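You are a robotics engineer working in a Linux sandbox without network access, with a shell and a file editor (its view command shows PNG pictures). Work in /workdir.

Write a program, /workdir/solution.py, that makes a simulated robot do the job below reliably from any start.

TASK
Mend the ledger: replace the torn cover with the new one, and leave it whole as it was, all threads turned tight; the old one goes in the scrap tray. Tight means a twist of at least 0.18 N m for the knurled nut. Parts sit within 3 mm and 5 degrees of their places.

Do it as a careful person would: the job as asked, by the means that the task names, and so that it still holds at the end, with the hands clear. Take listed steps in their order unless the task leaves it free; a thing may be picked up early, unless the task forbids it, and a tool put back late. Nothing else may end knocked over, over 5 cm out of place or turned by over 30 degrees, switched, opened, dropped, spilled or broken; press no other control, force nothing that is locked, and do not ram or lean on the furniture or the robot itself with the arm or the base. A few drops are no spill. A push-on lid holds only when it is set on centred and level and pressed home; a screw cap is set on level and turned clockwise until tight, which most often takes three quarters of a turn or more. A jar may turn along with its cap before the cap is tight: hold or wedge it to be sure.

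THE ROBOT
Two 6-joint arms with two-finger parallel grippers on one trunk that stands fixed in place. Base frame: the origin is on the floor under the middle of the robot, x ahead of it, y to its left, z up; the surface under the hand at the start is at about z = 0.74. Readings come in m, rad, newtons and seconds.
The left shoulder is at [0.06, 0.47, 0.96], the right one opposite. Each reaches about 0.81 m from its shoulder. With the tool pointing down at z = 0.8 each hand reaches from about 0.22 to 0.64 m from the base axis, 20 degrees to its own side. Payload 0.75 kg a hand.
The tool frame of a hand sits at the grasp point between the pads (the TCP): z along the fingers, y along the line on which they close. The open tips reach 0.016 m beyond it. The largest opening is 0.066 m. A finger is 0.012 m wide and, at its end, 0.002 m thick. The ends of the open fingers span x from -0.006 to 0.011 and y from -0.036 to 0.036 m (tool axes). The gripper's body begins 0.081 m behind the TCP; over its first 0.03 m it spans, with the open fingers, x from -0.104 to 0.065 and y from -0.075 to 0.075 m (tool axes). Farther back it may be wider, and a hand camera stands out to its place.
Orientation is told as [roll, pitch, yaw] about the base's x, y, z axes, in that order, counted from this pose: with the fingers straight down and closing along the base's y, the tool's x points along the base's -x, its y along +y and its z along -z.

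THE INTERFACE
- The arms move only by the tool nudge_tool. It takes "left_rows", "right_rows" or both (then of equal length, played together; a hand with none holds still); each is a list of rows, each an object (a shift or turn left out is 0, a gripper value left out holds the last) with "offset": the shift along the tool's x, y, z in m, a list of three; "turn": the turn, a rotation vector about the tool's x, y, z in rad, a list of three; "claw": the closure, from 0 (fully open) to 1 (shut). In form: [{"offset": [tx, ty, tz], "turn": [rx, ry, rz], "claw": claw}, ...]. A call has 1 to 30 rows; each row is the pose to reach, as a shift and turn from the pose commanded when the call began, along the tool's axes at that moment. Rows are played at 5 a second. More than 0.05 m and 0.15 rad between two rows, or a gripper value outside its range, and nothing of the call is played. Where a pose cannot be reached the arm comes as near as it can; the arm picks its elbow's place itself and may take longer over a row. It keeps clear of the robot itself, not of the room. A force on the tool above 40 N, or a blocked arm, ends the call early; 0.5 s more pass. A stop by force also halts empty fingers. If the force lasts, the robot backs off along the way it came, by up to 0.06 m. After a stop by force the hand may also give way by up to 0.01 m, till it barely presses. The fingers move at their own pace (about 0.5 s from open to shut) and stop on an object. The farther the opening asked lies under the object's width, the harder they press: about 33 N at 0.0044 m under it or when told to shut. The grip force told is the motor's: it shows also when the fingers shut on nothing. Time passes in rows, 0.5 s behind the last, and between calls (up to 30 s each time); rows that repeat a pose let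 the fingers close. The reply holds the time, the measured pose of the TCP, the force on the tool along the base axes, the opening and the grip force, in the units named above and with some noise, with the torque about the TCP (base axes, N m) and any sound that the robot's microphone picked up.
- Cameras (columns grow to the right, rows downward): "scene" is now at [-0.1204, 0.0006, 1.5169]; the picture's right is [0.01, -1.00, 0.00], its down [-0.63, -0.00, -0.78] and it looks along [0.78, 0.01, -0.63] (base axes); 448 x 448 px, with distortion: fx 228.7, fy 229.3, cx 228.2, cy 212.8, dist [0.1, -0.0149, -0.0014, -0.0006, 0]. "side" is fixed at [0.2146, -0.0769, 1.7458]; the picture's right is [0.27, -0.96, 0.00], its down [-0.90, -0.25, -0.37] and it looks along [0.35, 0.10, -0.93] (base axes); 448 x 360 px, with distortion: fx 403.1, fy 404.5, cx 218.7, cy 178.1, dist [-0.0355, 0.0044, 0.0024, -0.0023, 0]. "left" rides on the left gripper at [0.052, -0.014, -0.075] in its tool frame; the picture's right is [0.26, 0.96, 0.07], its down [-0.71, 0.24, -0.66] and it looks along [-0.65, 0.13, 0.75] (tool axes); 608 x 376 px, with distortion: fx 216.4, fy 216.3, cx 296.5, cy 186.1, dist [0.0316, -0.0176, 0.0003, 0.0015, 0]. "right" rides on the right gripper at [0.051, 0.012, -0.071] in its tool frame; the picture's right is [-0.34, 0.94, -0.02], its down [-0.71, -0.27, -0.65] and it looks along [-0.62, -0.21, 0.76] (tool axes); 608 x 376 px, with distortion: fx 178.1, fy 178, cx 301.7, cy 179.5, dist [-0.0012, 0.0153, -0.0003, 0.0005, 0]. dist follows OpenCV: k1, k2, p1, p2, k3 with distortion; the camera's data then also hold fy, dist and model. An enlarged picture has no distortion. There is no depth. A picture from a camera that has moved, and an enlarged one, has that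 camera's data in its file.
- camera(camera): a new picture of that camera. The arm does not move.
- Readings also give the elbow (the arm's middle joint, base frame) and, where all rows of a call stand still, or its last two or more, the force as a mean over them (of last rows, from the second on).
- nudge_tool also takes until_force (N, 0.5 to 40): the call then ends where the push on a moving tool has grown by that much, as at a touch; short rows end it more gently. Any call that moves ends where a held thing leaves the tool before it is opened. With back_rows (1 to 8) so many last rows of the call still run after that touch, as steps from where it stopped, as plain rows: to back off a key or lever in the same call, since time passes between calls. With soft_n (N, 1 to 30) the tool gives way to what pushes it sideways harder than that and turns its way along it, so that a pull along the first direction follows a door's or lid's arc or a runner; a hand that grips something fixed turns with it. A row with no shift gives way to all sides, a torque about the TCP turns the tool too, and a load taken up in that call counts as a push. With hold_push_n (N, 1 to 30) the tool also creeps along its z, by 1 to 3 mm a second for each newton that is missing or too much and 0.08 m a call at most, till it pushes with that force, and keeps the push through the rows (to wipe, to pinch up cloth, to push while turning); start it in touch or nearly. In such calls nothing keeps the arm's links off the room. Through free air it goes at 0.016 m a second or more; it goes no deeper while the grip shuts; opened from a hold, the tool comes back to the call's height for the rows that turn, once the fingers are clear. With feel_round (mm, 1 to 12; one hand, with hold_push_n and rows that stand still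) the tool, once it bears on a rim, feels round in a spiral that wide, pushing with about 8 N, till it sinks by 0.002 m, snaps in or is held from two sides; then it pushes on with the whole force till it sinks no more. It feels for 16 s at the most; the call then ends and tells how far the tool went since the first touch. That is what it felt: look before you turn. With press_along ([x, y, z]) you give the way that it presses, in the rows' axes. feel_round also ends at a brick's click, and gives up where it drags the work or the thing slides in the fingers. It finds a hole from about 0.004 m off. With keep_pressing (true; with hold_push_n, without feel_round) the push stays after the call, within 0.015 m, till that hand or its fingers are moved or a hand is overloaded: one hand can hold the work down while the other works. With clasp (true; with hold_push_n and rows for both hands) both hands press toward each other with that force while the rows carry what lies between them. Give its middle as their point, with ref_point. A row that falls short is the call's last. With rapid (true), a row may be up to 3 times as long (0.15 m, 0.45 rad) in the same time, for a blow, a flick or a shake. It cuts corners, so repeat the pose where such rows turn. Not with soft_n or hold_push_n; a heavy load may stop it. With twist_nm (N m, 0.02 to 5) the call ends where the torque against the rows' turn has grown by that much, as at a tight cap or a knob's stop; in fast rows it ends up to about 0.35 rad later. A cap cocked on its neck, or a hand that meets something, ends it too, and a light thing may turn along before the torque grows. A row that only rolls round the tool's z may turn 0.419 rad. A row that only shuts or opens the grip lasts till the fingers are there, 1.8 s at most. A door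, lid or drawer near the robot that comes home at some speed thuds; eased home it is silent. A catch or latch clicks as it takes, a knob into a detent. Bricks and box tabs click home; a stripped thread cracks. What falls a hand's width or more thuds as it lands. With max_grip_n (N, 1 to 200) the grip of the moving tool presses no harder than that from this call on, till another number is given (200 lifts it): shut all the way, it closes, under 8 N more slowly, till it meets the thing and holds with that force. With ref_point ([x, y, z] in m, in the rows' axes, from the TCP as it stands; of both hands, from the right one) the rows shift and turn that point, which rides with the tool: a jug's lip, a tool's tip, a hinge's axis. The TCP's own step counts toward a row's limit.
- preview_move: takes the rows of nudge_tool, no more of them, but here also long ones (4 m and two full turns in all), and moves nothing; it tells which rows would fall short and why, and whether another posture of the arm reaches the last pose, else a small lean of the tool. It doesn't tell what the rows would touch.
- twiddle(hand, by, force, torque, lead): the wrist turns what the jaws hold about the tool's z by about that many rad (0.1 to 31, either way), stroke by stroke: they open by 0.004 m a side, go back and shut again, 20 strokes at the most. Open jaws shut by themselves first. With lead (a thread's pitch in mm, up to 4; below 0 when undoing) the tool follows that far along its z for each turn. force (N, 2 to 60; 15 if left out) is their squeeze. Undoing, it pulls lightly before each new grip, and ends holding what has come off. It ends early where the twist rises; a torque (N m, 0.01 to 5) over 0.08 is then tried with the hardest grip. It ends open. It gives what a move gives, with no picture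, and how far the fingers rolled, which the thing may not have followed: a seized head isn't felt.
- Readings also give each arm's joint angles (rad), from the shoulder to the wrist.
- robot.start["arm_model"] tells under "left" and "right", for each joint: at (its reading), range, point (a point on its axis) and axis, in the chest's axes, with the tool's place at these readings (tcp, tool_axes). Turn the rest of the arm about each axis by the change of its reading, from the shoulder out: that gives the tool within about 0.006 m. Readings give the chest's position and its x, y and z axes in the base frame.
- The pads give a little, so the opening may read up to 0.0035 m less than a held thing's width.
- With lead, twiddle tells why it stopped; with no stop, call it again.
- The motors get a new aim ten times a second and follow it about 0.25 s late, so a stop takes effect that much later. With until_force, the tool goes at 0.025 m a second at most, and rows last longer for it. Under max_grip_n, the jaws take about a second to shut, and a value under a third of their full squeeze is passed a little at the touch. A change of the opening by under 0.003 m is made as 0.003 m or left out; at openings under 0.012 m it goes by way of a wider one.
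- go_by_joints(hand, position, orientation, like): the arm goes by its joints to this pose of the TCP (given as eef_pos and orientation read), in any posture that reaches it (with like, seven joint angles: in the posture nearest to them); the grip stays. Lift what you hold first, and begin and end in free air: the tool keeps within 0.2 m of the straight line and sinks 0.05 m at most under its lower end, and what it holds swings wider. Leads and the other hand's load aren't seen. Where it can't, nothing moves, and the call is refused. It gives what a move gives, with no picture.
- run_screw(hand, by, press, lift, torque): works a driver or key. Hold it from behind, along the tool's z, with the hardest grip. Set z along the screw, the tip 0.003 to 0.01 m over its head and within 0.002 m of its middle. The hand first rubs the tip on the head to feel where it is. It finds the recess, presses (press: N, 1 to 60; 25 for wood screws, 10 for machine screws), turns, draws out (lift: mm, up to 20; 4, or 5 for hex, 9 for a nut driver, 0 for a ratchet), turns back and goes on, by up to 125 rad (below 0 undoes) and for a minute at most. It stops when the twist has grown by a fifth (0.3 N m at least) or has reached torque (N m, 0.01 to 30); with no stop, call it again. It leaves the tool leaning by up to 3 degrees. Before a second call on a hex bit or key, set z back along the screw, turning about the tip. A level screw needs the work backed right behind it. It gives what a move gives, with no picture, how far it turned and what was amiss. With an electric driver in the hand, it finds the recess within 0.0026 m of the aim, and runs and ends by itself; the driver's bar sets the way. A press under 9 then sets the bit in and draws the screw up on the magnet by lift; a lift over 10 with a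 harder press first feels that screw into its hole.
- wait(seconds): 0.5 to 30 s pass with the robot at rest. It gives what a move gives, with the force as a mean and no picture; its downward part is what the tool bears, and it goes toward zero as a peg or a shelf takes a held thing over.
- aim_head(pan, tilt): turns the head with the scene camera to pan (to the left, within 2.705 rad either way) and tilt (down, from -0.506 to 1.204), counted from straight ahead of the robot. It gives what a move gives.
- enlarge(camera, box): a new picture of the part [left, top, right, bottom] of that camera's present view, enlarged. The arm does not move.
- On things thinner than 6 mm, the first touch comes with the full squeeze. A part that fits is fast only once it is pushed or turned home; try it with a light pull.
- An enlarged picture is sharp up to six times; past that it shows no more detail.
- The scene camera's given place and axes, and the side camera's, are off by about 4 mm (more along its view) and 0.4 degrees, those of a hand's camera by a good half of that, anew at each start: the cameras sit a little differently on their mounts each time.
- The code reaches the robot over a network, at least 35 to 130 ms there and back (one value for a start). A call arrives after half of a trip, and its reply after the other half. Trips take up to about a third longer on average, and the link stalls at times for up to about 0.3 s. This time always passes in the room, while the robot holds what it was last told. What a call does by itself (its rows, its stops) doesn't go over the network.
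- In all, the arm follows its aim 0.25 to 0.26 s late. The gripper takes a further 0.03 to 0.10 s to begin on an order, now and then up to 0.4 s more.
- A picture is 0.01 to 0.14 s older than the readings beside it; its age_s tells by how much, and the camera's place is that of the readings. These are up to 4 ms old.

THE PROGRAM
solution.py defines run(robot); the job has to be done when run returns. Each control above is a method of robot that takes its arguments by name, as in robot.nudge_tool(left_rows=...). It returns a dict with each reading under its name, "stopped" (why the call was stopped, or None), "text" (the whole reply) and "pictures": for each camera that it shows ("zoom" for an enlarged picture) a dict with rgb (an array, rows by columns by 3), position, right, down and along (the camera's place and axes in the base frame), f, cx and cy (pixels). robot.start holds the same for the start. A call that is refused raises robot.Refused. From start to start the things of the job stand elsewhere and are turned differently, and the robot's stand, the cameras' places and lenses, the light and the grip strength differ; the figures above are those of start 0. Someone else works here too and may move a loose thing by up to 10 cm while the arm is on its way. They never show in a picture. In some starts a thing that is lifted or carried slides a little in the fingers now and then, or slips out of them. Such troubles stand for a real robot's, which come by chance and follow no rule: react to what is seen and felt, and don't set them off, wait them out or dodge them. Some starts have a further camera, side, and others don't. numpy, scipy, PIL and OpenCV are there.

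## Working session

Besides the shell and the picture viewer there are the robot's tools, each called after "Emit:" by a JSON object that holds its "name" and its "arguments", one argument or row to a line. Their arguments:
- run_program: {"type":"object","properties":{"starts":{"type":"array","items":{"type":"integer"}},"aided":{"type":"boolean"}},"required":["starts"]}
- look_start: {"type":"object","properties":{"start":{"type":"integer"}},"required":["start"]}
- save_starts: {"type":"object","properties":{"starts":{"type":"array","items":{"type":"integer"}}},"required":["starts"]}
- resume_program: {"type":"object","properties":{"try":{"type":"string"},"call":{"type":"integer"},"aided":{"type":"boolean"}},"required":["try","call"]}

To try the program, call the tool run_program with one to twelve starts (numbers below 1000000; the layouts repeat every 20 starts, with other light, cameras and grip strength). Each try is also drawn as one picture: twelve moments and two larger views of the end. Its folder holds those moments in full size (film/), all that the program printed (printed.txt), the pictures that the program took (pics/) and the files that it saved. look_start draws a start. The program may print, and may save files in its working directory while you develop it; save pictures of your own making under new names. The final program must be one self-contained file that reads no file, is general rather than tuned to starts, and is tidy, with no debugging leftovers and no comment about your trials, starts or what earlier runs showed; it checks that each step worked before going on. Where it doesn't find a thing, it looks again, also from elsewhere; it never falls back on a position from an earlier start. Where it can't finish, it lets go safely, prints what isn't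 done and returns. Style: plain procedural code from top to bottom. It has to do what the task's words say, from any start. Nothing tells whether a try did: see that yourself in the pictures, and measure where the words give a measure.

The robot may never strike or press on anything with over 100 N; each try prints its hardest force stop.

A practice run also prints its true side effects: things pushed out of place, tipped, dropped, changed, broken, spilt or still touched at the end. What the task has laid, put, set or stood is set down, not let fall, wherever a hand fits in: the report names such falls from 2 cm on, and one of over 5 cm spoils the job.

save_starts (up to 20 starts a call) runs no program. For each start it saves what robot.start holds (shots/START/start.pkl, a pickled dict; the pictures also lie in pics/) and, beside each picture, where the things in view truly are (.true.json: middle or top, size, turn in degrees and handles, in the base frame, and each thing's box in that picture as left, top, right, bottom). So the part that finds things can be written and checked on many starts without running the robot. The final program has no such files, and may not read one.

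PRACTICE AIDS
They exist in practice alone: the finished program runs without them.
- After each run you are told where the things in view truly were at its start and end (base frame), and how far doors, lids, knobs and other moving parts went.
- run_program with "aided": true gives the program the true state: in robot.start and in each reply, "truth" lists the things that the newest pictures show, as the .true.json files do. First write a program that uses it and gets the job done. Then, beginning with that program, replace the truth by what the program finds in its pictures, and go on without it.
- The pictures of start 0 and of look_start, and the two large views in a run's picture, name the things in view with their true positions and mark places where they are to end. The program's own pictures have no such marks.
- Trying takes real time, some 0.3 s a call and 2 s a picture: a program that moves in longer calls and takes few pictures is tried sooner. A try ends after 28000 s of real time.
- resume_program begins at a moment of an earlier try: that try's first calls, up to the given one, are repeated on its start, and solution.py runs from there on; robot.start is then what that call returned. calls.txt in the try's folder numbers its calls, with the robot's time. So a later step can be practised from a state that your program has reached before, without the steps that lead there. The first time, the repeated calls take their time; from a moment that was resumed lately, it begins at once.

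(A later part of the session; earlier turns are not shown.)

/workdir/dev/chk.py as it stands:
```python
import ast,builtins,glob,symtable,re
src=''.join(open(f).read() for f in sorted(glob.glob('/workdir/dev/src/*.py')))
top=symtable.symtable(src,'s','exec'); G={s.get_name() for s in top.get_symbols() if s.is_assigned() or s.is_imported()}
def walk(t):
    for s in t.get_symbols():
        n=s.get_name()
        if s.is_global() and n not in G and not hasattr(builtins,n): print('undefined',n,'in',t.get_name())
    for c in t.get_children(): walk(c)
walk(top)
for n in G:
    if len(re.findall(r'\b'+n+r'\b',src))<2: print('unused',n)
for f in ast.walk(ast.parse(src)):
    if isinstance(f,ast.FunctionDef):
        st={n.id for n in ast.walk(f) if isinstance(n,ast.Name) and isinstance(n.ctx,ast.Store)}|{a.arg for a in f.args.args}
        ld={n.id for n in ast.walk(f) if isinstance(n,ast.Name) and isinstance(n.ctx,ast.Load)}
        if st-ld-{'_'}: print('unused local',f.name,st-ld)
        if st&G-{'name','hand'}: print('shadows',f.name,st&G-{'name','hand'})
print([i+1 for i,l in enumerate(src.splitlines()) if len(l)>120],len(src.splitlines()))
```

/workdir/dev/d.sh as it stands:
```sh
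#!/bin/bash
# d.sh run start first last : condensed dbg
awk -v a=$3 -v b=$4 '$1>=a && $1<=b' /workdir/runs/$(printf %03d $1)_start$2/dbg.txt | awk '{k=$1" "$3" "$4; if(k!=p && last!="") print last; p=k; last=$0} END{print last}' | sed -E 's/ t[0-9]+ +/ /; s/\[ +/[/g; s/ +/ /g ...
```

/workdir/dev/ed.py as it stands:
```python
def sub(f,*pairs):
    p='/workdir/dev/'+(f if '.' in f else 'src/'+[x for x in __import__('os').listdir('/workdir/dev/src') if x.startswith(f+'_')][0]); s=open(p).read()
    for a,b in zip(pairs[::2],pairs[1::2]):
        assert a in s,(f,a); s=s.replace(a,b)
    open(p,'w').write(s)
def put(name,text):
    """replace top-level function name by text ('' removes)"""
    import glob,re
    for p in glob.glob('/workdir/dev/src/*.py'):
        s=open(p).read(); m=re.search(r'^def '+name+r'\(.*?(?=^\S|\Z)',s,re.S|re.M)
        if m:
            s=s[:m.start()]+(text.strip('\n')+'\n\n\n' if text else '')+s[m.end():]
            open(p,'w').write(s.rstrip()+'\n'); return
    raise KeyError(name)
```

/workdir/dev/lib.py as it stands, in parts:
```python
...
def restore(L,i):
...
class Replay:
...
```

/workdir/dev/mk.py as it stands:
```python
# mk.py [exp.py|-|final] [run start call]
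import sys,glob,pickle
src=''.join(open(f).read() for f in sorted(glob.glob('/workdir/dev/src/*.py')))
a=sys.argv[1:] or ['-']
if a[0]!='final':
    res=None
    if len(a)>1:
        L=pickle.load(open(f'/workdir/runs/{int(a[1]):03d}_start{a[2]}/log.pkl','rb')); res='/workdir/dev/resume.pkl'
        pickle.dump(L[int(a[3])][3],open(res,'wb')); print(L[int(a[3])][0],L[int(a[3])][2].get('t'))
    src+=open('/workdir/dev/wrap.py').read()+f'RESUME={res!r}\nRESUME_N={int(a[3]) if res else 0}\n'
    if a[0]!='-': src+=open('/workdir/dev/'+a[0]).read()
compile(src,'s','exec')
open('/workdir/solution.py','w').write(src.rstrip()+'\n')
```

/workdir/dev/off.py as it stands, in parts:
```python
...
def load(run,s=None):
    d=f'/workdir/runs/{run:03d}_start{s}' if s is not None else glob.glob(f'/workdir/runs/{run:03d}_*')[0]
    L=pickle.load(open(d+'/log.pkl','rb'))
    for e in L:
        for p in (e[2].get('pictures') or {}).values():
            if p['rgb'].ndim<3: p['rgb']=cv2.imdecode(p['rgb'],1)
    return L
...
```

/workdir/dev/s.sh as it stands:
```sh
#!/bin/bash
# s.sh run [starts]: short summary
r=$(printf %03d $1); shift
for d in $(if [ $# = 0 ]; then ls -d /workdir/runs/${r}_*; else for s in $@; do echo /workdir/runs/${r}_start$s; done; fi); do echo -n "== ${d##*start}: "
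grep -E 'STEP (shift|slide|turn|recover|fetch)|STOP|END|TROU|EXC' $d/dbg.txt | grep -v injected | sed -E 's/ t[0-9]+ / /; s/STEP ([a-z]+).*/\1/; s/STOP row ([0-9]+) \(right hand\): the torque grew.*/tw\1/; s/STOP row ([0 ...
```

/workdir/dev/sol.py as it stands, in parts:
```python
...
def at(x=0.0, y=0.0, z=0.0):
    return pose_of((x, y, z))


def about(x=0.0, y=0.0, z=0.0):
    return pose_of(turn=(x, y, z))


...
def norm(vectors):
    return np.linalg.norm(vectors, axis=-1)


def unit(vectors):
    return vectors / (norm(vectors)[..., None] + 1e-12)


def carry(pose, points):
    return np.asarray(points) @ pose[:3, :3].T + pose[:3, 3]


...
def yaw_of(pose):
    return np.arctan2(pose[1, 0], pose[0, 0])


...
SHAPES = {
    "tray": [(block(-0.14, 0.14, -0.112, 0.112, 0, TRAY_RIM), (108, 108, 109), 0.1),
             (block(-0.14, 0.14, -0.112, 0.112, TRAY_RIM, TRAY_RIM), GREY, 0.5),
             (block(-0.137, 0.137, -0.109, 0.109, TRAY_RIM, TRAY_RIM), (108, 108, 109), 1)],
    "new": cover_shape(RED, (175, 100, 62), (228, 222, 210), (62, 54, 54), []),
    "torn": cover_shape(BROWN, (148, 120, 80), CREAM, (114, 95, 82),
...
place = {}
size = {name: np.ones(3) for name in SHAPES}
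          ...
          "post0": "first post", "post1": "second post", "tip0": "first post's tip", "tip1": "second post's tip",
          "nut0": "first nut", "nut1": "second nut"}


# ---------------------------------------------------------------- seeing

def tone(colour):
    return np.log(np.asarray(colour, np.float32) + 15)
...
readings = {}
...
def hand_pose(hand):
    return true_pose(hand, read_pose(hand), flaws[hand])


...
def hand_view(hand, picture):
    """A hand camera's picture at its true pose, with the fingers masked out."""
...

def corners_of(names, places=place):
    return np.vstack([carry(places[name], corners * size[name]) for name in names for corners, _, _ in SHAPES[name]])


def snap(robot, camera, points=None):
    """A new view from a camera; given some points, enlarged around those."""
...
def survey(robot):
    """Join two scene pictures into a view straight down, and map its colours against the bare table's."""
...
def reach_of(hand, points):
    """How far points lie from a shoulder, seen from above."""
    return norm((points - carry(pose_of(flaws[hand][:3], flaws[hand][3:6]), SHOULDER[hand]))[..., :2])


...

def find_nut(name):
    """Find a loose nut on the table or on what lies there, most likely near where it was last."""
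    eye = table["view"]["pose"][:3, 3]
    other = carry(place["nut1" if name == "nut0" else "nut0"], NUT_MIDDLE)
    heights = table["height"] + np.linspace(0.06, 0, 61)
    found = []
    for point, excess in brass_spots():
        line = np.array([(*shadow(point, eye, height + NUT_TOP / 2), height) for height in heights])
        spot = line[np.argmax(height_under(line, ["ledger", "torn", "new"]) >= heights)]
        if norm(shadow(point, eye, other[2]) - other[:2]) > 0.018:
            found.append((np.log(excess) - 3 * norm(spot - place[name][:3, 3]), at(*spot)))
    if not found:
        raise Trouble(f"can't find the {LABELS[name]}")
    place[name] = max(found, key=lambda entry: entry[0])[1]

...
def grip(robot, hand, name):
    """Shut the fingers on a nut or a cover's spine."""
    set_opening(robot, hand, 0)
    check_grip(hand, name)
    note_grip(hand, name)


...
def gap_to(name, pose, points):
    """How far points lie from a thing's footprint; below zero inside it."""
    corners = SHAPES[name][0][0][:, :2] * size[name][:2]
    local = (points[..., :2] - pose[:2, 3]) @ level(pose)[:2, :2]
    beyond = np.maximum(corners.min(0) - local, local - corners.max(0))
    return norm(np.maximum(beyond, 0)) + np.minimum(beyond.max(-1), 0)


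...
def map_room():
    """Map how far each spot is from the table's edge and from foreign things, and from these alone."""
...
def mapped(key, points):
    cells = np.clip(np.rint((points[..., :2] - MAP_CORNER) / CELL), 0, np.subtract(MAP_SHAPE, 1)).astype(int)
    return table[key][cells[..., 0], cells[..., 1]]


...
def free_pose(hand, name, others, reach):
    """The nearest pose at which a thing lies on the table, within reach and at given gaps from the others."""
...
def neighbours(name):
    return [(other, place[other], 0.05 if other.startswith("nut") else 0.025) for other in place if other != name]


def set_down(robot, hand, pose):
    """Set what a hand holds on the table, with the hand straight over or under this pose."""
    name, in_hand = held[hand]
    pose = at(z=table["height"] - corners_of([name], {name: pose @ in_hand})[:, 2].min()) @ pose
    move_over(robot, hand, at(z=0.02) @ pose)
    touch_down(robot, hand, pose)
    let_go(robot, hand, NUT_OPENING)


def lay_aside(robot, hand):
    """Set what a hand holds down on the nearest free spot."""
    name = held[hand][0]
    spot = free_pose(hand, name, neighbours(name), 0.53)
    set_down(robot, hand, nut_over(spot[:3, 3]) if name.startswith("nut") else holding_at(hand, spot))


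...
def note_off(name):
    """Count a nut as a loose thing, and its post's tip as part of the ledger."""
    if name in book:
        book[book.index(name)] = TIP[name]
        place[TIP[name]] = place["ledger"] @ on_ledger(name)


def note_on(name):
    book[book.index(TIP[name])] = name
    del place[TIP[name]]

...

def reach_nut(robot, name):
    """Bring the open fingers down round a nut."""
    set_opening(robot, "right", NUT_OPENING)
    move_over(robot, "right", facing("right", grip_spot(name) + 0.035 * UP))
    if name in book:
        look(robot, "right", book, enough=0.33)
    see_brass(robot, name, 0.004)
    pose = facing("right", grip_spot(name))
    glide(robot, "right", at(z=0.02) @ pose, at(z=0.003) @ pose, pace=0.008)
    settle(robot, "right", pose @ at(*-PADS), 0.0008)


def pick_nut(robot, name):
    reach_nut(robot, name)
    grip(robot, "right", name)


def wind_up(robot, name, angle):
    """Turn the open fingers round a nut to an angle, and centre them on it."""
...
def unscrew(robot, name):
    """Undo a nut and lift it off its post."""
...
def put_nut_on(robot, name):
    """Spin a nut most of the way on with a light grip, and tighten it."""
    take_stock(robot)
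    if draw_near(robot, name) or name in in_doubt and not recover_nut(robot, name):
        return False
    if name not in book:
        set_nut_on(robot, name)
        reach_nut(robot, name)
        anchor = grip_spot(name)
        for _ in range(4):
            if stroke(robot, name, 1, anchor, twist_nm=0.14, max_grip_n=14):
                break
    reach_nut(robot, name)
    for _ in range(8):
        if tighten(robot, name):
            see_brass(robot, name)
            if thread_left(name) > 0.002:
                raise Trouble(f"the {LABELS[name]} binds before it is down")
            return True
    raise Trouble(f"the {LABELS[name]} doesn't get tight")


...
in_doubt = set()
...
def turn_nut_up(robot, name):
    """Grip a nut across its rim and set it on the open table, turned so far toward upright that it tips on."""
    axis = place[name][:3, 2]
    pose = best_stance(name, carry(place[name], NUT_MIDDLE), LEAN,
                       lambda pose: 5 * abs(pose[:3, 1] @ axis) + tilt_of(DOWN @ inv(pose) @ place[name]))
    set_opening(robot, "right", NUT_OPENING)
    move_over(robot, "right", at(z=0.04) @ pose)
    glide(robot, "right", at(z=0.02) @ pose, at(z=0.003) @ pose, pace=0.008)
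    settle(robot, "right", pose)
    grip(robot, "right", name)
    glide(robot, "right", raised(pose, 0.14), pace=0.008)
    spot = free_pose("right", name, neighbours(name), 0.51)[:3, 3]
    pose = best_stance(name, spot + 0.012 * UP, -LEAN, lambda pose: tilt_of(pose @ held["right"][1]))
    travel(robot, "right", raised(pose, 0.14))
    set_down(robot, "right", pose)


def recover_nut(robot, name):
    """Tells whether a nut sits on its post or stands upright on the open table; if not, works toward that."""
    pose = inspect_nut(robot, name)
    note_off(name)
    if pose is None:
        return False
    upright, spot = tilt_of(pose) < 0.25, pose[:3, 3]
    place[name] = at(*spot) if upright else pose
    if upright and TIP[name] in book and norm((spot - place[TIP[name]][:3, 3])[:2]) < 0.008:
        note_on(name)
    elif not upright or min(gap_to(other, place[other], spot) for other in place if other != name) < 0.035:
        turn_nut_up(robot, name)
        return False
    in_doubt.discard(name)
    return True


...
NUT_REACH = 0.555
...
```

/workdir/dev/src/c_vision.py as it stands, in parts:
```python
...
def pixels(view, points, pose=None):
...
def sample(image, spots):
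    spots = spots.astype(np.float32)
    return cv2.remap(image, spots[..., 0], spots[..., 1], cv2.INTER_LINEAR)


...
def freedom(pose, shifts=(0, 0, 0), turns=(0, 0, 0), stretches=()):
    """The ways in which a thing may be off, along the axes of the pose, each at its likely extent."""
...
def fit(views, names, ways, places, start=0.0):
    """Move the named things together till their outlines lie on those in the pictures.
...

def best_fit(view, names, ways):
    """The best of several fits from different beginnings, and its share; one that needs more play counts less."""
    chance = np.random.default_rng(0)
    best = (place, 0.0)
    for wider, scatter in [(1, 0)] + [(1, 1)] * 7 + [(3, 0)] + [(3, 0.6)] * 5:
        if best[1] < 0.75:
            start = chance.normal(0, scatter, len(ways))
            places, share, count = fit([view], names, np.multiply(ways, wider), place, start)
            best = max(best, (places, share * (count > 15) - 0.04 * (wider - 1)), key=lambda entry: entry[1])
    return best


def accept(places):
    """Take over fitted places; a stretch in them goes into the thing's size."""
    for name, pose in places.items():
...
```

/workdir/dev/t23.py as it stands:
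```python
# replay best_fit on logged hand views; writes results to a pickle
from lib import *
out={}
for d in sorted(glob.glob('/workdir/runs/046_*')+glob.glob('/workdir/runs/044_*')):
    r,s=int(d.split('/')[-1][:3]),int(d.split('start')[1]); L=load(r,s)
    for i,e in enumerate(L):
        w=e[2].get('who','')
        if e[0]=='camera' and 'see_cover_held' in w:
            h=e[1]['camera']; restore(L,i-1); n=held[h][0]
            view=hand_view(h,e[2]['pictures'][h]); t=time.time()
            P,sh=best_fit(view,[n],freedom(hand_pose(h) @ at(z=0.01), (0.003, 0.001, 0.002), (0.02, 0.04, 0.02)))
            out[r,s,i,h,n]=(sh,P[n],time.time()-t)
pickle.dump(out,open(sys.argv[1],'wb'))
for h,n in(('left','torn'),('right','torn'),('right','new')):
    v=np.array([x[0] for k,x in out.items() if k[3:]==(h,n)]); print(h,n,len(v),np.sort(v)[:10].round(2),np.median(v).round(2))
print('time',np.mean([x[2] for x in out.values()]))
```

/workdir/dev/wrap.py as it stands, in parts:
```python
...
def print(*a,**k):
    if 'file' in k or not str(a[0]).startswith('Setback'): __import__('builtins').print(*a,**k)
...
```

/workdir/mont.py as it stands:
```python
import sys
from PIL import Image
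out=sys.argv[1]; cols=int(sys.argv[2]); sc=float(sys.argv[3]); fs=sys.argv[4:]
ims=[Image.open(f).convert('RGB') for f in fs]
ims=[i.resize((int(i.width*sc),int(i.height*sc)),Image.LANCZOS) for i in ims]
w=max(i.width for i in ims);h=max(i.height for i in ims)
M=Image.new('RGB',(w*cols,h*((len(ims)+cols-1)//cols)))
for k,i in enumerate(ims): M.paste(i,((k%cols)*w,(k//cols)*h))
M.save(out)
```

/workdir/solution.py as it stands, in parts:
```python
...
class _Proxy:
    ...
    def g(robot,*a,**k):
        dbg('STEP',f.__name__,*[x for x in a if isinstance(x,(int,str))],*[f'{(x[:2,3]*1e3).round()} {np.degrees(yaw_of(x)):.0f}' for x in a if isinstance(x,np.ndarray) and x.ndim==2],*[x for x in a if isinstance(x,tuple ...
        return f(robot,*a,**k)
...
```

View /workdir/pics/a.png

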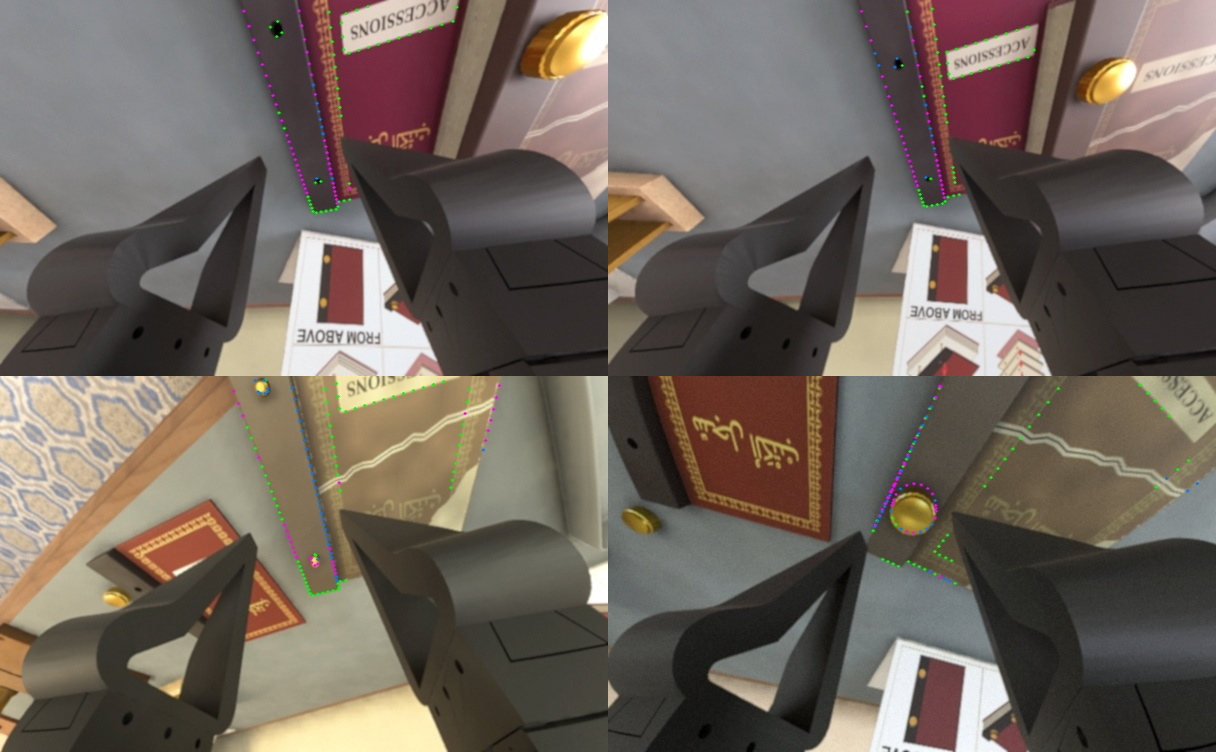

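```bash
cd /workdir/dev && python - <<'E'
from ed import *
put('best_fit','''
def best_fit(view, names, ways):
    """The best of several fits from different beginnings, and its share; the less it moves, the more it counts."""
    chance = np.random.default_rng(0)
    best = (place, 0.0)
    for wider, scatter in [(1, 0)] + [(1, 1)] * 7 + [(3, 0)] + [(3, 0.6)] * 5:
        if best[1] < 0.82:
            start = chance.normal(0, scatter, len(ways))
            places, share, count = fit([view], names, np.multiply(ways, wider), place, start)
            shift = np.median(norm(corners_of(names, places) - corners_of(names)))
            share += 0.13 * np.exp(-(shift / 0.005) ** 2) - 0.04 * (wider - 1)
            best = max(best, (places, share * (count > 15)), key=lambda entry: entry[1])
    return best
''')
sub('f','''def corners_of(names, places=place):
    return np.vstack([carry(places[name], corners * size[name]) for name in names for corners, _, _ in SHAPES[name]])


''','')
sub('b','''          "nut0": "first nut", "nut1": "second nut"}
''','''          "nut0": "first nut", "nut1": "second nut"}


def corners_of(names, places=place):
    return np.vstack([carry(places[name], corners * size[name]) for name in names for corners, _, _ in SHAPES[name]])
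''')
sub('jj','''def recover_nut(''','''def lies_handy(name):
    """Tells whether the right hand can come straight down round a loose nut."""
    spot = place[name][:3, 3]
    gap = min(gap_to(other, pose, spot) for other, pose, _ in neighbours(name))
    return gap > 0.035 and mapped("headroom", spot) > 0.05 and reach_of("right", spot) < NUT_REACH + 0.012


def recover_nut(''','''    elif not upright or min(gap_to(other, place[other], spot) for other in place if other != name) < 0.035:''','''    elif not upright or not lies_handy(name):''')
sub('l','''            find_nut(name)
''','''            find_nut(name)
            if not lies_handy(name):
                in_doubt.add(name)
''')
sub('j','''    if name in book:
        unscrew(robot, name)
    elif min(gap_to(other, place[other], place[name][:3, 3]) for other in ("ledger", "new")) < 0.025:
        pick_nut(robot, name)
    else:
        return True
    lay_aside(robot, "right")
''','''    if name not in book:
        return True
    unscrew(robot, name)
    lay_aside(robot, "right")
''','''def pick_nut(robot, name):
    reach_nut(robot, name)
    grip(robot, "right", name)


''','','''    pick_nut(robot, name)
''','''    reach_nut(robot, name)
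    grip(robot, "right", name)
''')
E
python chk.py; python t23.py /tmp/b.pkl
cat > t25.py <<'E'
# how handy did the nuts lie?
from lib import *
R=[]
for d in sorted(glob.glob('/workdir/runs/04[346]_*')):
    r,s=int(d.split('/')[-1][:3]),int(d.split('start')[1]); L=load(r,s)
    j=max(k for k,e in enumerate(L) if e[0]=='camera' and 'make_room>take_stock>overview>survey' in e[2]['who']); restore(L,j-1); survey(Replay(L,j))
    i=max(k for k,e in enumerate(L) if 'make_room' in e[2].get('who','')); restore(L,i); map_room()
    ks=[k for k,e in enumerate(L) if 'scrap_torn_cover>take_stock' in e[2].get('who','')] or [k for k,e in enumerate(L) if 'take_nut_off>take_stock' in e[2].get('who','')]
    restore(L,ks[-1])
    for n in('nut0','nut1'):
        p=place[n][:3,3]; R.append((s,min(gap_to(o,P,p) for o,P,_ in neighbours(n)),mapped('headroom',p),reach_of('right',p),mapped('room',p)))
R=np.array(R)
for c,sg in((1,1),(2,1),(3,-1),(4,1)): print([(int(x[0]),round(x[c],3)) for x in R[np.argsort(sg*R[:,c])][:6].tolist()])
E
python t25.py
```

```text
unused run
[] 1915
left torn 58 [0.49 0.51 0.53 0.53 0.57 0.59 0.59 0.61 0.61 0.63] 0.87
right torn 85 [0.5  0.74 0.74 0.77 0.77 0.78 0.79 0.8  0.8  0.8 ] 0.97
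right new 21 [0.78 0.8  0.83 0.85 0.86 0.86 0.87 0.96 0.96 1.02] 1.04
time 0.28829453049636466
[(64, 0.045), (45, 0.046), (44, 0.046), (45, 0.048), (65, 0.051), (50, 0.052)]
[(44, 0.071), (64, 0.075), (50, 0.076), (64, 0.076), (44, 0.077), (63, 0.097)]
[(70, 0.555), (64, 0.553), (44, 0.548), (66, 0.537), (52, 0.532), (46, 0.531)]
[(55, 0.048), (62, 0.052), (70, 0.052), (50, 0.056), (51, 0.056), (51, 0.056)]
```

```bash
cd /workdir/dev && python - <<'E'
from ed import *
put('lies_handy','''
def lies_handy(name):
    """Tells whether the right hand can come straight down round a loose nut, or no spot would be better."""
    spot = place[name][:3, 3]
    gap = min(gap_to(other, pose, spot) for other, pose, _ in neighbours(name))
    roomy = gap > 0.033 and mapped("headroom", spot) > 0.05 and reach_of("right", spot) < NUT_REACH + 0.012
    return roomy or norm((spare_spot("right", name) - place[name])[:2, 3]) < 0.015
''')
sub('i','''def set_down(''','''def spare_spot(hand, name):
    return free_pose(hand, name, neighbours(name), 0.525)


def set_down(''','''    spot = free_pose(hand, name, neighbours(name), 0.53)
''','''    spot = spare_spot(hand, name)
''')
sub('jj','''    spot = free_pose("right", name, neighbours(name), 0.51)[:3, 3]''','''    spot = spare_spot("right", name)[:3, 3]''')
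sub('j','enough=0.33','enough=0.38')
E
python chk.py; python mk.py -
```

```text
unused run
[] 1920
```

Emit:
{"name": "run_program", "arguments": {
  "starts": [64,71,72,73,74,75,76,77,78,79],
  "aided": true
}}

```text
start 64: the simulator could not run this start; take another

start 71: the simulator could not run this start; take another

start 72: the simulator could not run this start; take another

start 73: the simulator could not run this start; take another

start 74: the simulator could not run this start; take another

start 75: the simulator could not run this start; take another

start 76: the simulator could not run this start; take another

start 77: the simulator could not run this start; take another

start 78: the simulator could not run this start; take another

start 79: the simulator could not run this start; take another
```

```bash
cd /workdir; ls -d runs/04[6-9]* | tail -12; ls -la runs/047_start64 2>/dev/null; df -h /workdir /tmp | cat; free -m; ps aux --sort=-%mem | head -5 | cut -c1-160; python -c "
import runpy; g=runpy.run_path('/workdir/solution.py'); print('loads', callable(g['run']))"; wc solution.py
```

```text
runs/046_start69
runs/046_start70
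runs/047_start64
runs/047_start71
runs/047_start72
runs/047_start73
runs/047_start74
runs/047_start75
runs/047_start76
runs/047_start77
runs/047_start78
runs/047_start79
total 192
drwxr-xr-x   5 agent agent  4096 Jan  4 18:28 .
drwxr-xr-x 153 agent agent  4096 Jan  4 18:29 ..
drwxr-xr-x   2 agent agent 32768 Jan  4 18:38 .link
-rw-r--r--   1 agent agent 34881 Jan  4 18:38 dbg.txt
drwxr-xr-x   2 agent agent  4096 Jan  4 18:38 fits
drwxr-xr-x   2 agent agent 12288 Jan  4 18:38 pics
-rw-r--r--   1 agent agent     0 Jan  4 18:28 printed.txt
-rw-r--r--   1 agent agent 90994 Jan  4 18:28 solution.py
Filesystem      Size  Used Avail Use% Mounted on
/dev/vda        252G   13G   69G  16% /
/dev/vda        252G   13G   69G  16% /
               total        used        free      shared  buff/cache   available
Mem:            3984         405        2948          13         914        3579
Swap:              0           0           0
USER       PID %CPU %MEM    VSZ   RSS TTY      STAT START   TIME COMMAND
root         1  0.4  0.3  67220 15328 ?        S<Ll 09:10   2:44 /process_api --firecracker-init --addr 0.0.0.0:2024 --max-ws-buffer-size 32768 --block-local-co
agent      450  0.0  0.1   6088  5120 ?        Ss   09:10   0:00 bash /dev/fd/3
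agent    12137  0.0  0.1   7112  4188 ?        R    18:38   0:00 ps aux --sort=-%mem
loads True
 2009 10873 90994 solution.py
```

```bash
cd /workdir && for d in runs/047_*; do echo "$d $(stat -c %y $d/dbg.txt | cut -c12-19) $(tail -1 $d/dbg.txt | cut -c1-70)"; done; dev/s.sh 47
```

```text
runs/047_start64 18:38:38 488 t678   fit nut0 0.92 14 d [-1.8 -0.3 -0.7] [ 0. -0. -0.] -> [ 331.
runs/047_start71 18:38:39 474 t672   fit torn 0.81 99 d [ 1.5 -0.3 -0.8] [-0.2 -1.2  0.5] -> [53
runs/047_start72 18:38:19 520 t695   fit tip0 0.96 3 d [-0.1  0.1  0.2] [ 0.  0. -0.] -> [346.  
runs/047_start73 18:38:44 492 t708   fit nut0 0.86 12 d [ 0.8  0.9 -0.8] [ 0. -0.  0.] -> [ 342.
runs/047_start74 18:38:42 517 t703   fit nut0 0.92 11 d [-0.8 -0.1 -0.8] [-0.  0. -0.] -> [345.8
runs/047_start75 18:38:39 471 t703   fit nut0 0.95 15 d [ 0.2 -1.3  0.3] [ 0.  0. -0.] -> [ 368.
runs/047_start76 18:38:42 471 t675   fit tip0 0.96 4 d [-0.  -0.   0.2] [0. 0. 0.] -> [370.4 -95
runs/047_start77 18:38:43 466 t677   fit torn 0.98 99 d [-0.5  0.1 -0.1] [-0.  -0.   0.1] -> [ 4
runs/047_start78 18:38:39 490 t686   fit nut0 0.90 15 d [ 0.  -0.9 -0.8] [ 0. -0. -0.] -> [ 382.
runs/047_start79 18:38:41 507 t683   fit nut0 0.86 14 d [ 0.2 -0.4 -1.6] [ 0. -0.  0.] -> [305.3
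== 64: 95 slide|119 slide|
== 71: 90 slide|112 shift|308 T:take_cover>grip>check_grip|333 T:take_cover>grip>check_grip|358 T:take_cover>grip>check_grip|382 T:take_cover>grip>check_grip|405 lost10|405 T:lift_cover>glide>note_command|416 fetch|
== 72: 90 shift|261 lost5|261 T:unscrew>glide>note_command|273 recover|302 T:unscrew>stroke>check_grip|314 recover|
== 73: 90 shift|293 lost4|293 T:lift_cover>glide>note_command|304 fetch|
== 74: 95 shift|120 slide|147 shift|
== 75: 90 slide|
== 76: 93 slide|102 lost14|102 T:slide_new_cover>glide>note_command|118 slide|
== 77: 92 slide|116 shift|323 lost5|323 T:unscrew>glide>note_command|338 recover|368 lost10|368 T:stroke>spin>note_command|383 recover|
== 78: 90 slide|
== 79: 90 shift|102 lost19|102 T:shift_ledger>glide>note_command|116 shift|126 lost8|126 T:shift_ledger>glide>note_command|139 shift|
```

```bash
cd /workdir && dev/d.sh 47 71 285 425; ls runs/047_start71/.link | head -5; ls runs/047_start71/fits | sed -n '/^03/p' | tr '\n' ' '; dev/d.sh 46 67 262 300; cd dev; python v.py 46 67 268 280
```

```text
286 fit ledger+ 0.79 263 d [0. 0. -0.] [0. -0. -0.] -> [392.1 -74.3 740.3] -17.1 0.4
287 fit tray 0.96 207 d [0. 0. 0.] [0. 0. 0.] -> [555.4 346.9 738.3] -170.4 0.0
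288 fit new 0.89 281 d [0. 0. -0.] [0. 0. 0.] -> [423.3 -284.1 739.3] -9.7 0.0
288 STEP scrap_torn_cover
295 fit ledger+ 0.78 262 d [-0. 0. -0.] [0. 0. 0.] -> [392.4 -74.3 739.9] -17.1 0.4
296 fit tray 0.96 207 d [-0. 0. 0.] [0. 0. -0.] -> [555.4 347. 738.3] -170.4 0.0
297 fit new 0.88 281 d [0. -0. -0.] [0. 0. 0.] -> [423.3 -284.1 739.2] -9.7 0.0
302 fit ledger+ 0.61 99 d [-14.6 33.5 0.4] [-0. -0.1 -0.2] -> [388.3 -37.9 741. ] -17.3 0.1
308 TROUBLE the fingers don't have the torn cover attempt>scrap_torn_cover>take_cover>grip>check_grip
311 STEP scrap_torn_cover
319 fit ledger+ 0.43 256 d [0. 0. -0.] [0. -0. -0.] -> [404.1 -39.6 739.5] -17.2 0.2
320 fit ledger+ 0.88 263 d [0.1 0. -0.1] [0. -0. -0.] -> [393.5 -74.7 738.6] -17.2 0.2
321 fit tray 0.96 207 d [0. -0. 0.] [0. 0. -0.] -> [555.4 347. 738.3] -170.4 0.0
322 fit new 0.90 281 d [-0. 0. 0.] [0. 0. -0.] -> [423.2 -284.1 739.3] -9.7 0.0
327 fit ledger+ 0.61 99 d [-15.7 32.6 0.6] [0. -0.1 -0.1] -> [388.2 -38.9 741.3] -17.2 0.1
333 TROUBLE the fingers don't have the torn cover attempt>scrap_torn_cover>take_cover>grip>check_grip
336 STEP scrap_torn_cover
344 fit ledger+ 0.44 255 d [0. 0. -0.] [0. -0. -0.] -> [403.8 -38.1 740.9] -17.3 0.0
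345 fit ledger+ 0.80 263 d [0. 0. -0.] [0. -0. 0.] -> [393.3 -73.4 739.8] -17.1 0.4
346 fit tray 0.96 207 d [-0. -0. 0.] [0. 0. -0.] -> [555.4 347. 738.3] -170.4 0.0
347 fit new 0.87 281 d [-0. -0. -0.] [0. 0. -0.] -> [423.3 -284.1 739.2] -9.7 0.0
352 fit ledger+ 0.64 99 d [-14.7 33.4 0.4] [-0. -0.1 -0.3] -> [389.1 -37.2 741. ] -17.4 0.1
358 TROUBLE the fingers don't have the torn cover attempt>scrap_torn_cover>take_cover>grip>check_grip
361 STEP scrap_torn_cover
368 fit ledger+ 0.43 256 d [0. 0. -0.] [0. -0. 0.] -> [404.6 -37.3 740.4] -17.2 0.2
369 fit ledger+ 0.80 263 d [0. 0. -0.] [0. -0. 0.] -> [393.6 -72.8 740. ] -17.1 0.4
370 fit tray 0.96 207 d [-0. 0. 0.] [0. 0. -0.] -> [555.4 347. 738.3] -170.4 0.0
371 fit new 0.87 281 d [0. -0. -0.] [0. 0. 0.] -> [423.3 -284.1 739.2] -9.7 0.0
376 fit ledger+ 0.61 99 d [-14.4 33.5 0.6] [0. -0.2 -0.3] -> [389.6 -36.6 741.3] -17.4 0.2
382 TROUBLE the fingers don't have the torn cover attempt>scrap_torn_cover>take_cover>grip>check_grip
385 STEP scrap_torn_cover
393 fit ledger+ 0.44 256 d [-0. -0. -0.] [-0. -0. -0.] -> [404.7 -36.1 740.8] -17.3 0.2
394 fit ledger+ 0.79 262 d [-0. -0. 0.] [-0. 0. -0.] -> [393.5 -71.8 740.8] -17.1 0.4
395 fit tray 0.96 207 d [-0. -0. 0.] [0. 0. -0.] -> [555.4 347. 738.3] -170.4 0.0
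396 fit new 0.88 281 d [0. 0. -0.] [0. 0. 0.] -> [423.3 -284.1 739.2] -9.7 0.0
401 fit ledger+ 0.53 99 d [0.3 0.3 0. ] [-0.1 -0.1 -0.2] -> [393.8 -71.5 740.6] -17.3 0.1
405 STOP row 10 (right hand): the held thing left the tool.
405 TROUBLE the right hand was stopped: stopped in row 10 (right hand): the held thing left the tool; the commanded pose is now the measured one attem
408 STEP scrap_torn_cover
415 fit tray 0.96 207 d [0. -0. 0.] [0. 0. -0.] -> [555.4 347. 738.3] -170.4 0.0
416 fit torn 0.85 187 d [0.1 0. -0.1] [0.1 -0.1 0. ] -> [393.2 -72.5 774.6] -16.8 0.5
416 STEP fetch_torn_cover
421 fit torn 0.46 99 d [2.7 33.7 -23.5] [-9.8 -4.2 -0.6] -> [405.1 -40.9 751.1] -17.0 10.6
424 fit torn 0.54 99 d [0.4 -0.1 0.9] [-0.6 0.2 -0.3] -> [393.4 -72.6 775.6] -17.1 1.1
answer0
answer1
answer10
answer100
answer101
0302_ledger.jpg 0319_ledger.jpg 0320_ledger.jpg 0321_tray.jpg 0322_new.jpg 0327_ledger.jpg 0344_ledger.jpg 0345_ledger.jpg 0346_tray.jpg 0347_new.jpg 0352_ledger.jpg 0368_ledger.jpg 0369_ledger.jpg 0370_tray.jpg 0371_new.jpg 0376_ledger.jpg 0393_ledger.jpg 0394_ledger.jpg 0395_tray.jpg 0396_new.jpg 262 fit ledger+ 0.77 304 d [-0. -0. 0.] [-0. 0. -0.] -> [438.2 -207.7 738.3] 10.9 0.7
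263 fit tray 0.95 199 d [-0. -0. 0.] [0. 0. -0.] -> [476.4 204.1 735.4] 0.3 0.0
264 fit new 0.81 187 d [0. -0. -0.] [0. 0. -0.] -> [457. -382.5 736. ] 9.4 0.0
269 fit ledger+ 0.67 99 d [-13.6 33.7 0.2] [-0. -0. -0.1] -> [418.5 -177.1 738.1] 10.8 0.0
275 TROUBLE the fingers don't have the torn cover attempt>scrap_torn_cover>take_cover>grip>check_grip
278 STEP scrap_torn_cover
286 fit ledger+ 0.35 289 d [-0. 0. 0.] [-0. 0. -0.] -> [432.6 -173.4 738.8] 11.1 0.4
287 fit ledger+ 0.79 303 d [-0. 0. 0.] [0. 0. 0.] -> [437.9 -206.6 740. ] 10.9 0.9
288 fit tray 0.94 199 d [-0. 0. 0.] [0. 0. 0.] -> [476.4 204.1 735.4] 0.3 0.0
289 fit new 0.81 187 d [-0. 0. -0.] [0. 0. -0.] -> [457. -382.5 736. ] 9.4 0.0
294 fit ledger+ 0.71 99 d [2.1 -0.1 0.3] [0.1 0.1 0.1] -> [440. -206.3 738.2] 11.0 0.1
300 fit torn 0.94 99 d [0.3 0.2 -0.1] [0.1 0. 0.1] -> [438.4 -207.4 806. ] 11.0 0.8
    268 TRUE back [ 437 -133  759  -79    0] new  [ 456 -306  738  -81    0] knur [ 448 -446  738    0    0] knur [ 574 -423  738    0    0] torn [ 436 -133  770  -79    0] scra [489 216 734 -89   0]
270 take_cover>glide r [ 418.1 -177.1  801.9] F [-2  0 17] Mz -0.03 w 47.3 
271 settle>creep r [ 418.4 -177.   801.7] F [-12  -9  20] Mz -0.18 w 47.3 
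272 settle>creep r [ 418.7 -176.7  801.6] F [-14 -10  21] Mz 0.0 w 47.5 
273 settle>creep r [ 418.7 -176.5  801.7] F [-11  -8  19] Mz -0.13 w 47.3 
274 settle>creep r [ 419.  -176.3  801.7] F [-6 -5 18] Mz -0.13 w 47.3 
275 grip>set_opening r [ 420.3 -178.4  802.2] F [2 1 0] Mz 0.05 w 0.0 
276 let_go>set_opening l [ 282.3  516.1 1040.4] F [0 0 0] Mz 0.08 w 47.0 
277 let_go>set_opening r [ 420.5 -178.3  802.2] F [ 5  3 -1] Mz 0.02 w 46.8 
278 regain>glide r [ 420.9 -178.9  840.8] F [ 0 -1 -6] Mz 0.05 w 46.8 
279 park>travel l [ 282.1  516.9 1040.2] F [6 1 3] Mz 0.12 w 47.0 
280 withdraw>glide r [ 420.4 -179.2  856.3] F [ 1  0 -5] Mz 0.01 w 46.8 
```

```bash
cd /workdir && python mont.py pics/a.png 2 1.2 runs/047_start71/fits/0302_ledger.jpg runs/047_start71/fits/0401_ledger.jpg runs/046_start67/fits/0269_ledger.jpg runs/046_start67/fits/0294_ledger.jpg
```

```text
(no output)
```

View /workdir/pics/a.png

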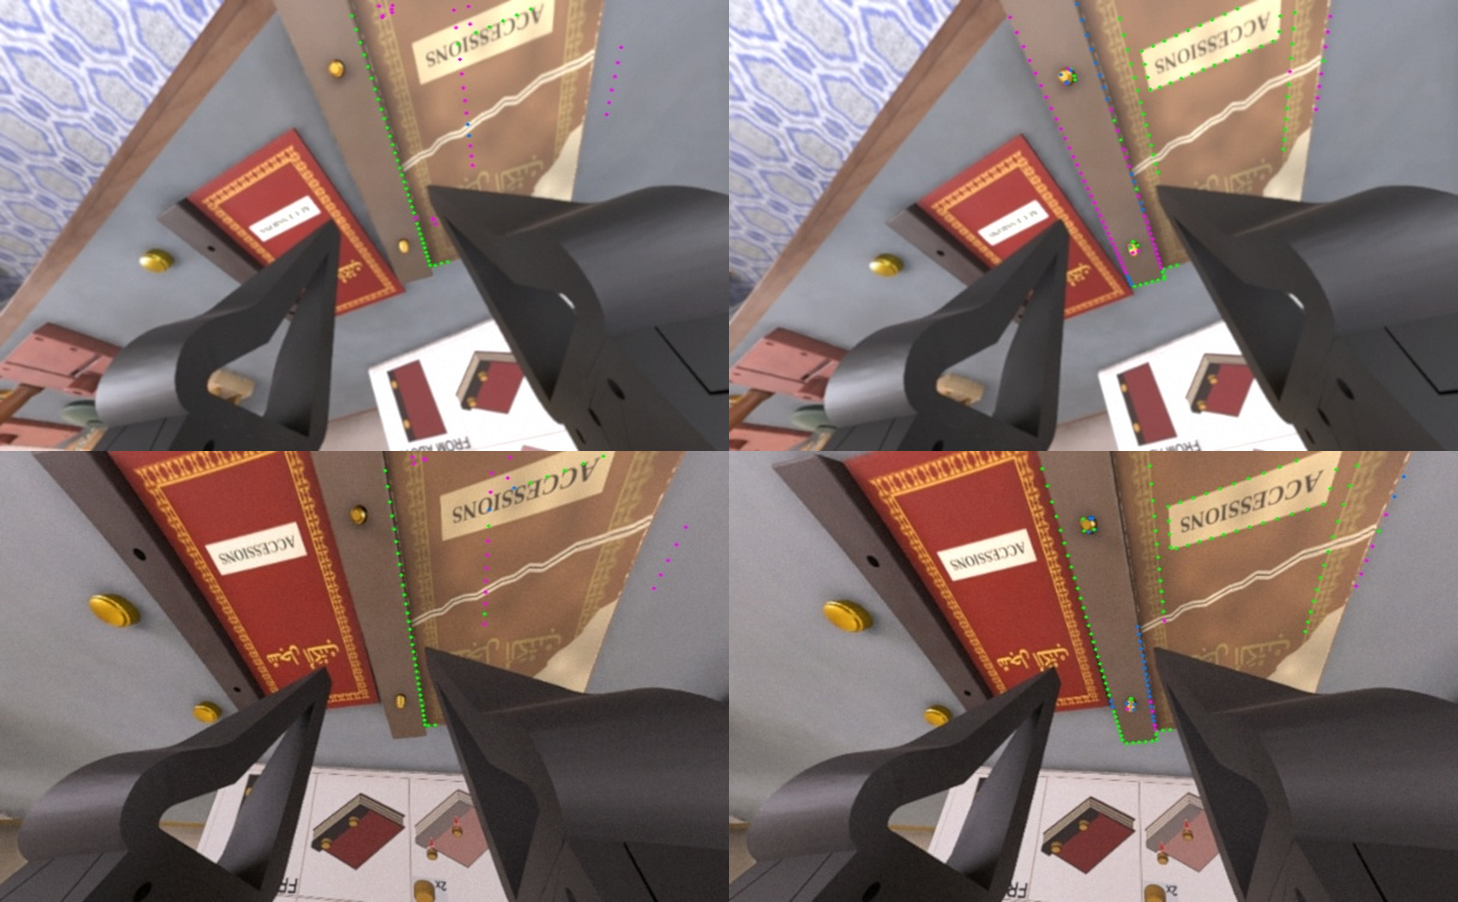

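```bash
cd /workdir/dev && cat > t26.py <<'E'
# collect hand looks (view, state, ways) from logs
from lib import *
import copy
C=[]
for d in sorted(glob.glob('/workdir/runs/04[3456]_*')):
    r,s=int(d.split('/')[-1][:3]),int(d.split('start')[1])
    if (r,s) in((44,52),(44,55),(43,51)): continue
    L=load(r,s); n=0
    for i,e in enumerate(L):
        w=e[2].get('who','')
        if e[0]!='camera' or not('see_cover_held' in w or 'look' in w or 'sees' in w): continue
        h=e[1]['camera']; restore(L,i-1); A=copy.deepcopy(place); st=L[i][3]['place']
        names=[k for k in A if k in st and abs(A[k]-st[k]).max()>1e-7]
        if not names: continue
        if 'reach_nut' in w:
            n+=1
            if n%3: continue
        kind='held' if 'held' in w else 'loose' if 'fetch' in w else 'over' if 'hand_over>take' in w else 'plain'
        rd={k:v for k,v in readings.items() if k.startswith(('left_','right_'))}
        C.append(dict(id=(r,s,i),h=h,kind=kind,names=[k for k in (book if len(names)>1 else names)],state=L[i-1][3],rd=rd,pic=e[2]['pictures'][h]))
pickle.dump(C,open('/tmp/looks.pkl','wb')); print(len(C))
E
python t26.py
cat > t27.py <<'E'
# replay collected looks: right prior and displaced prior
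from lib import *
import collections
C=pickle.load(open('/tmp/looks.pkl','rb')); out={}; rng=np.random.default_rng(1)
if len(sys.argv)>2: exec(open(sys.argv[2]).read(),sol.__dict__)
for k,c in enumerate(C):
    restore([[0,0,c['rd'],c['state']]],0); h=c['h']; names=c['names']; view=hand_view(h,c['pic']); res=[]
    for wrong in (0,1)[:1+(k%3==0 and c['kind']!='held')]:
        if wrong:
            a=rng.uniform(0,6.28); M=at(*rng.uniform(.025,.07)*np.array([np.cos(a),np.sin(a)])); true=res[0][1]
            for n in names: place[n]=M@place[n]
        d,ri,le={'loose':(.007,.007,.035),'over':(.004,.004,.02)}.get(c['kind'],(.004,.0005,.003))
        middle = at(*corners_of(names).mean(0)) @ about(z=yaw_of(place[names[0]]))
        ways=freedom(hand_pose(h) @ at(z=0.01), (0.003, 0.001, 0.002), (0.02, 0.04, 0.02)) if c['kind']=='held' else freedom(middle,(d,d,ri),(le,le,.03))
        P,sh=sol.best_fit(view,names,ways); res.append((sh,P[names[0]],np.median(norm(corners_of(names,P)-corners_of(names)))))
    out[c['id'],c['kind'],h[0],names[0]]=res
pickle.dump(out,open(sys.argv[1],'wb'))
G=collections.defaultdict(list)
for k,r in out.items(): G[k[1:]].append((r[0][0],r[0][2]))
for k,v in sorted(G.items()): v=np.array(v); print(k,len(v),np.sort(v[:,0])[:6].round(2),np.median(v[:,0]).round(2),'shift',(np.sort(v[:,1])[-4:]*1e3).round())
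print('wrong',np.sort([r[1][0] for r in out.values() if len(r)>1 and norm((r[0][1]-r[1][1])[:3,3])>.006])[::-1][:20].round(2),sum(len(r)>1 for r in out.values()))
E
cat > /tmp/p1.py <<'E'
def best_fit(view, names, ways):
    chance = np.random.default_rng(0)
    best = (place, 0.0)
    for wider, scatter in [(1, 0)] + [(1, 1)] * 7 + [(3, 0)] + [(3, 0.6)] * 5:
        if best[1] < 0.8:
            start = chance.normal(0, scatter, len(ways))
            places, share, count = fit([view], names, np.multiply(ways, wider), place, start)
            shift = np.median(norm(corners_of(names, places) - corners_of(names)))
            best = max(best, (places, (share + 0.13 - 10 * shift) * (count > 15)), key=lambda entry: entry[1])
    return best
E
cp /tmp/p1.py /tmp/p2.py; cat >> /tmp/p2.py <<'E'
def edge_strength(view, edges, span):
    offsets = np.arange(-span - 0.75, span + 0.8, 0.5)
    normal = edges["normal"][:, None]
    lines = pixels(view, edges["point"])[:, None] + normal * offsets[:, None]
    profile = np.exp([sample(view["tone"], lines + k * normal[..., ::-1] * (1, -1)) for k in range(-2, 3)]).mean(0)
    profile /= cv2.blur(profile, (17, 1))
    change = edges["change"][:, None]
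    return np.max([((profile[:, 3:] - profile[:, :-3]) * unit(wanted)).sum(-1) / (0.02 + 0.1 * norm(wanted))
                   for wanted in (change, change - change.mean(-1, keepdims=True))], 0)
E
export OMP_NUM_THREADS=1 OPENBLAS_NUM_THREADS=1; (python t27.py /tmp/a.pkl /tmp/p1.py > /tmp/a.txt &  sleep 2; python t27.py /tmp/b.pkl /tmp/p2.py > /tmp/b.txt; wait); cat /tmp/a.txt; echo; cat /tmp/b.txt
```

```text
432
('held', 'l', 'torn') 54 [0.43 0.59 0.6  0.61 0.61 0.65] 0.84 shift [ 6.  6. 13. 27.]
('held', 'r', 'new') 31 [0.78 0.8  0.83 0.84 0.85 0.87] 1.04 shift [2. 4. 5. 6.]
('held', 'r', 'torn') 107 [0.74 0.79 0.8  0.8  0.8  0.8 ] 0.97 shift [ 3.  3.  4. 21.]
('loose', 'r', 'torn') 2 [0.91 0.94] 0.92 shift [2. 7.]
('over', 'l', 'torn') 27 [0.61 0.67 0.67 0.68 0.71 0.74] 0.78 shift [ 6.  6.  6. 10.]
('plain', 'l', 'tray') 27 [0.78 0.8  0.82 0.82 0.82 0.85] 0.93 shift [ 5.  6.  9. 10.]
('plain', 'r', 'ledger') 99 [0.63 0.66 0.66 0.66 0.66 0.67] 0.89 shift [4. 5. 5. 5.]
('plain', 'r', 'new') 57 [0.63 0.66 0.68 0.69 0.71 0.71] 0.87 shift [5. 5. 5. 8.]
('plain', 'r', 'torn') 28 [0.4  0.69 0.69 0.71 0.76 0.78] 0.84 shift [6. 6. 6. 8.]
wrong [0.96 0.93 0.74 0.71 0.68 0.66 0.66 0.64 0.62 0.61 0.58 0.56 0.55 0.55 0.55 0.52 0.51 0.51 0.51 0.5 ] 79

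('held', 'l', 'torn') 54 [0.42 0.59 0.61 0.68 0.7  0.72] 0.9 shift [ 6.  6. 14. 27.]
('held', 'r', 'new') 31 [0.8  0.86 0.86 0.94 1.   1.  ] 1.05 shift [2. 4. 5. 6.]
('held', 'r', 'torn') 107 [0.8  0.8  0.8  0.81 0.81 0.82] 0.98 shift [ 3.  3.  4. 21.]
('loose', 'r', 'torn') 2 [0.95 1.05] 1.0 shift [2. 7.]
('over', 'l', 'torn') 27 [0.63 0.67 0.72 0.73 0.73 0.74] 0.85 shift [5. 6. 6. 9.]
('plain', 'l', 'tray') 27 [0.77 0.8  0.82 0.82 0.85 0.85] 0.93 shift [ 5.  5.  6. 10.]
('plain', 'r', 'ledger') 99 [0.62 0.67 0.69 0.69 0.69 0.7 ] 0.94 shift [4. 5. 5. 5.]
('plain', 'r', 'new') 57 [0.73 0.74 0.74 0.75 0.75 0.78] 0.95 shift [5. 5. 5. 8.]
('plain', 'r', 'torn') 28 [0.42 0.69 0.78 0.79 0.81 0.81] 0.88 shift [6. 6. 6. 8.]
wrong [1.04 0.93 0.74 0.71 0.69 0.69 0.68 0.65 0.64 0.63 0.61 0.61 0.59 0.56 0.55 0.55 0.54 0.53 0.52 0.51] 79
```

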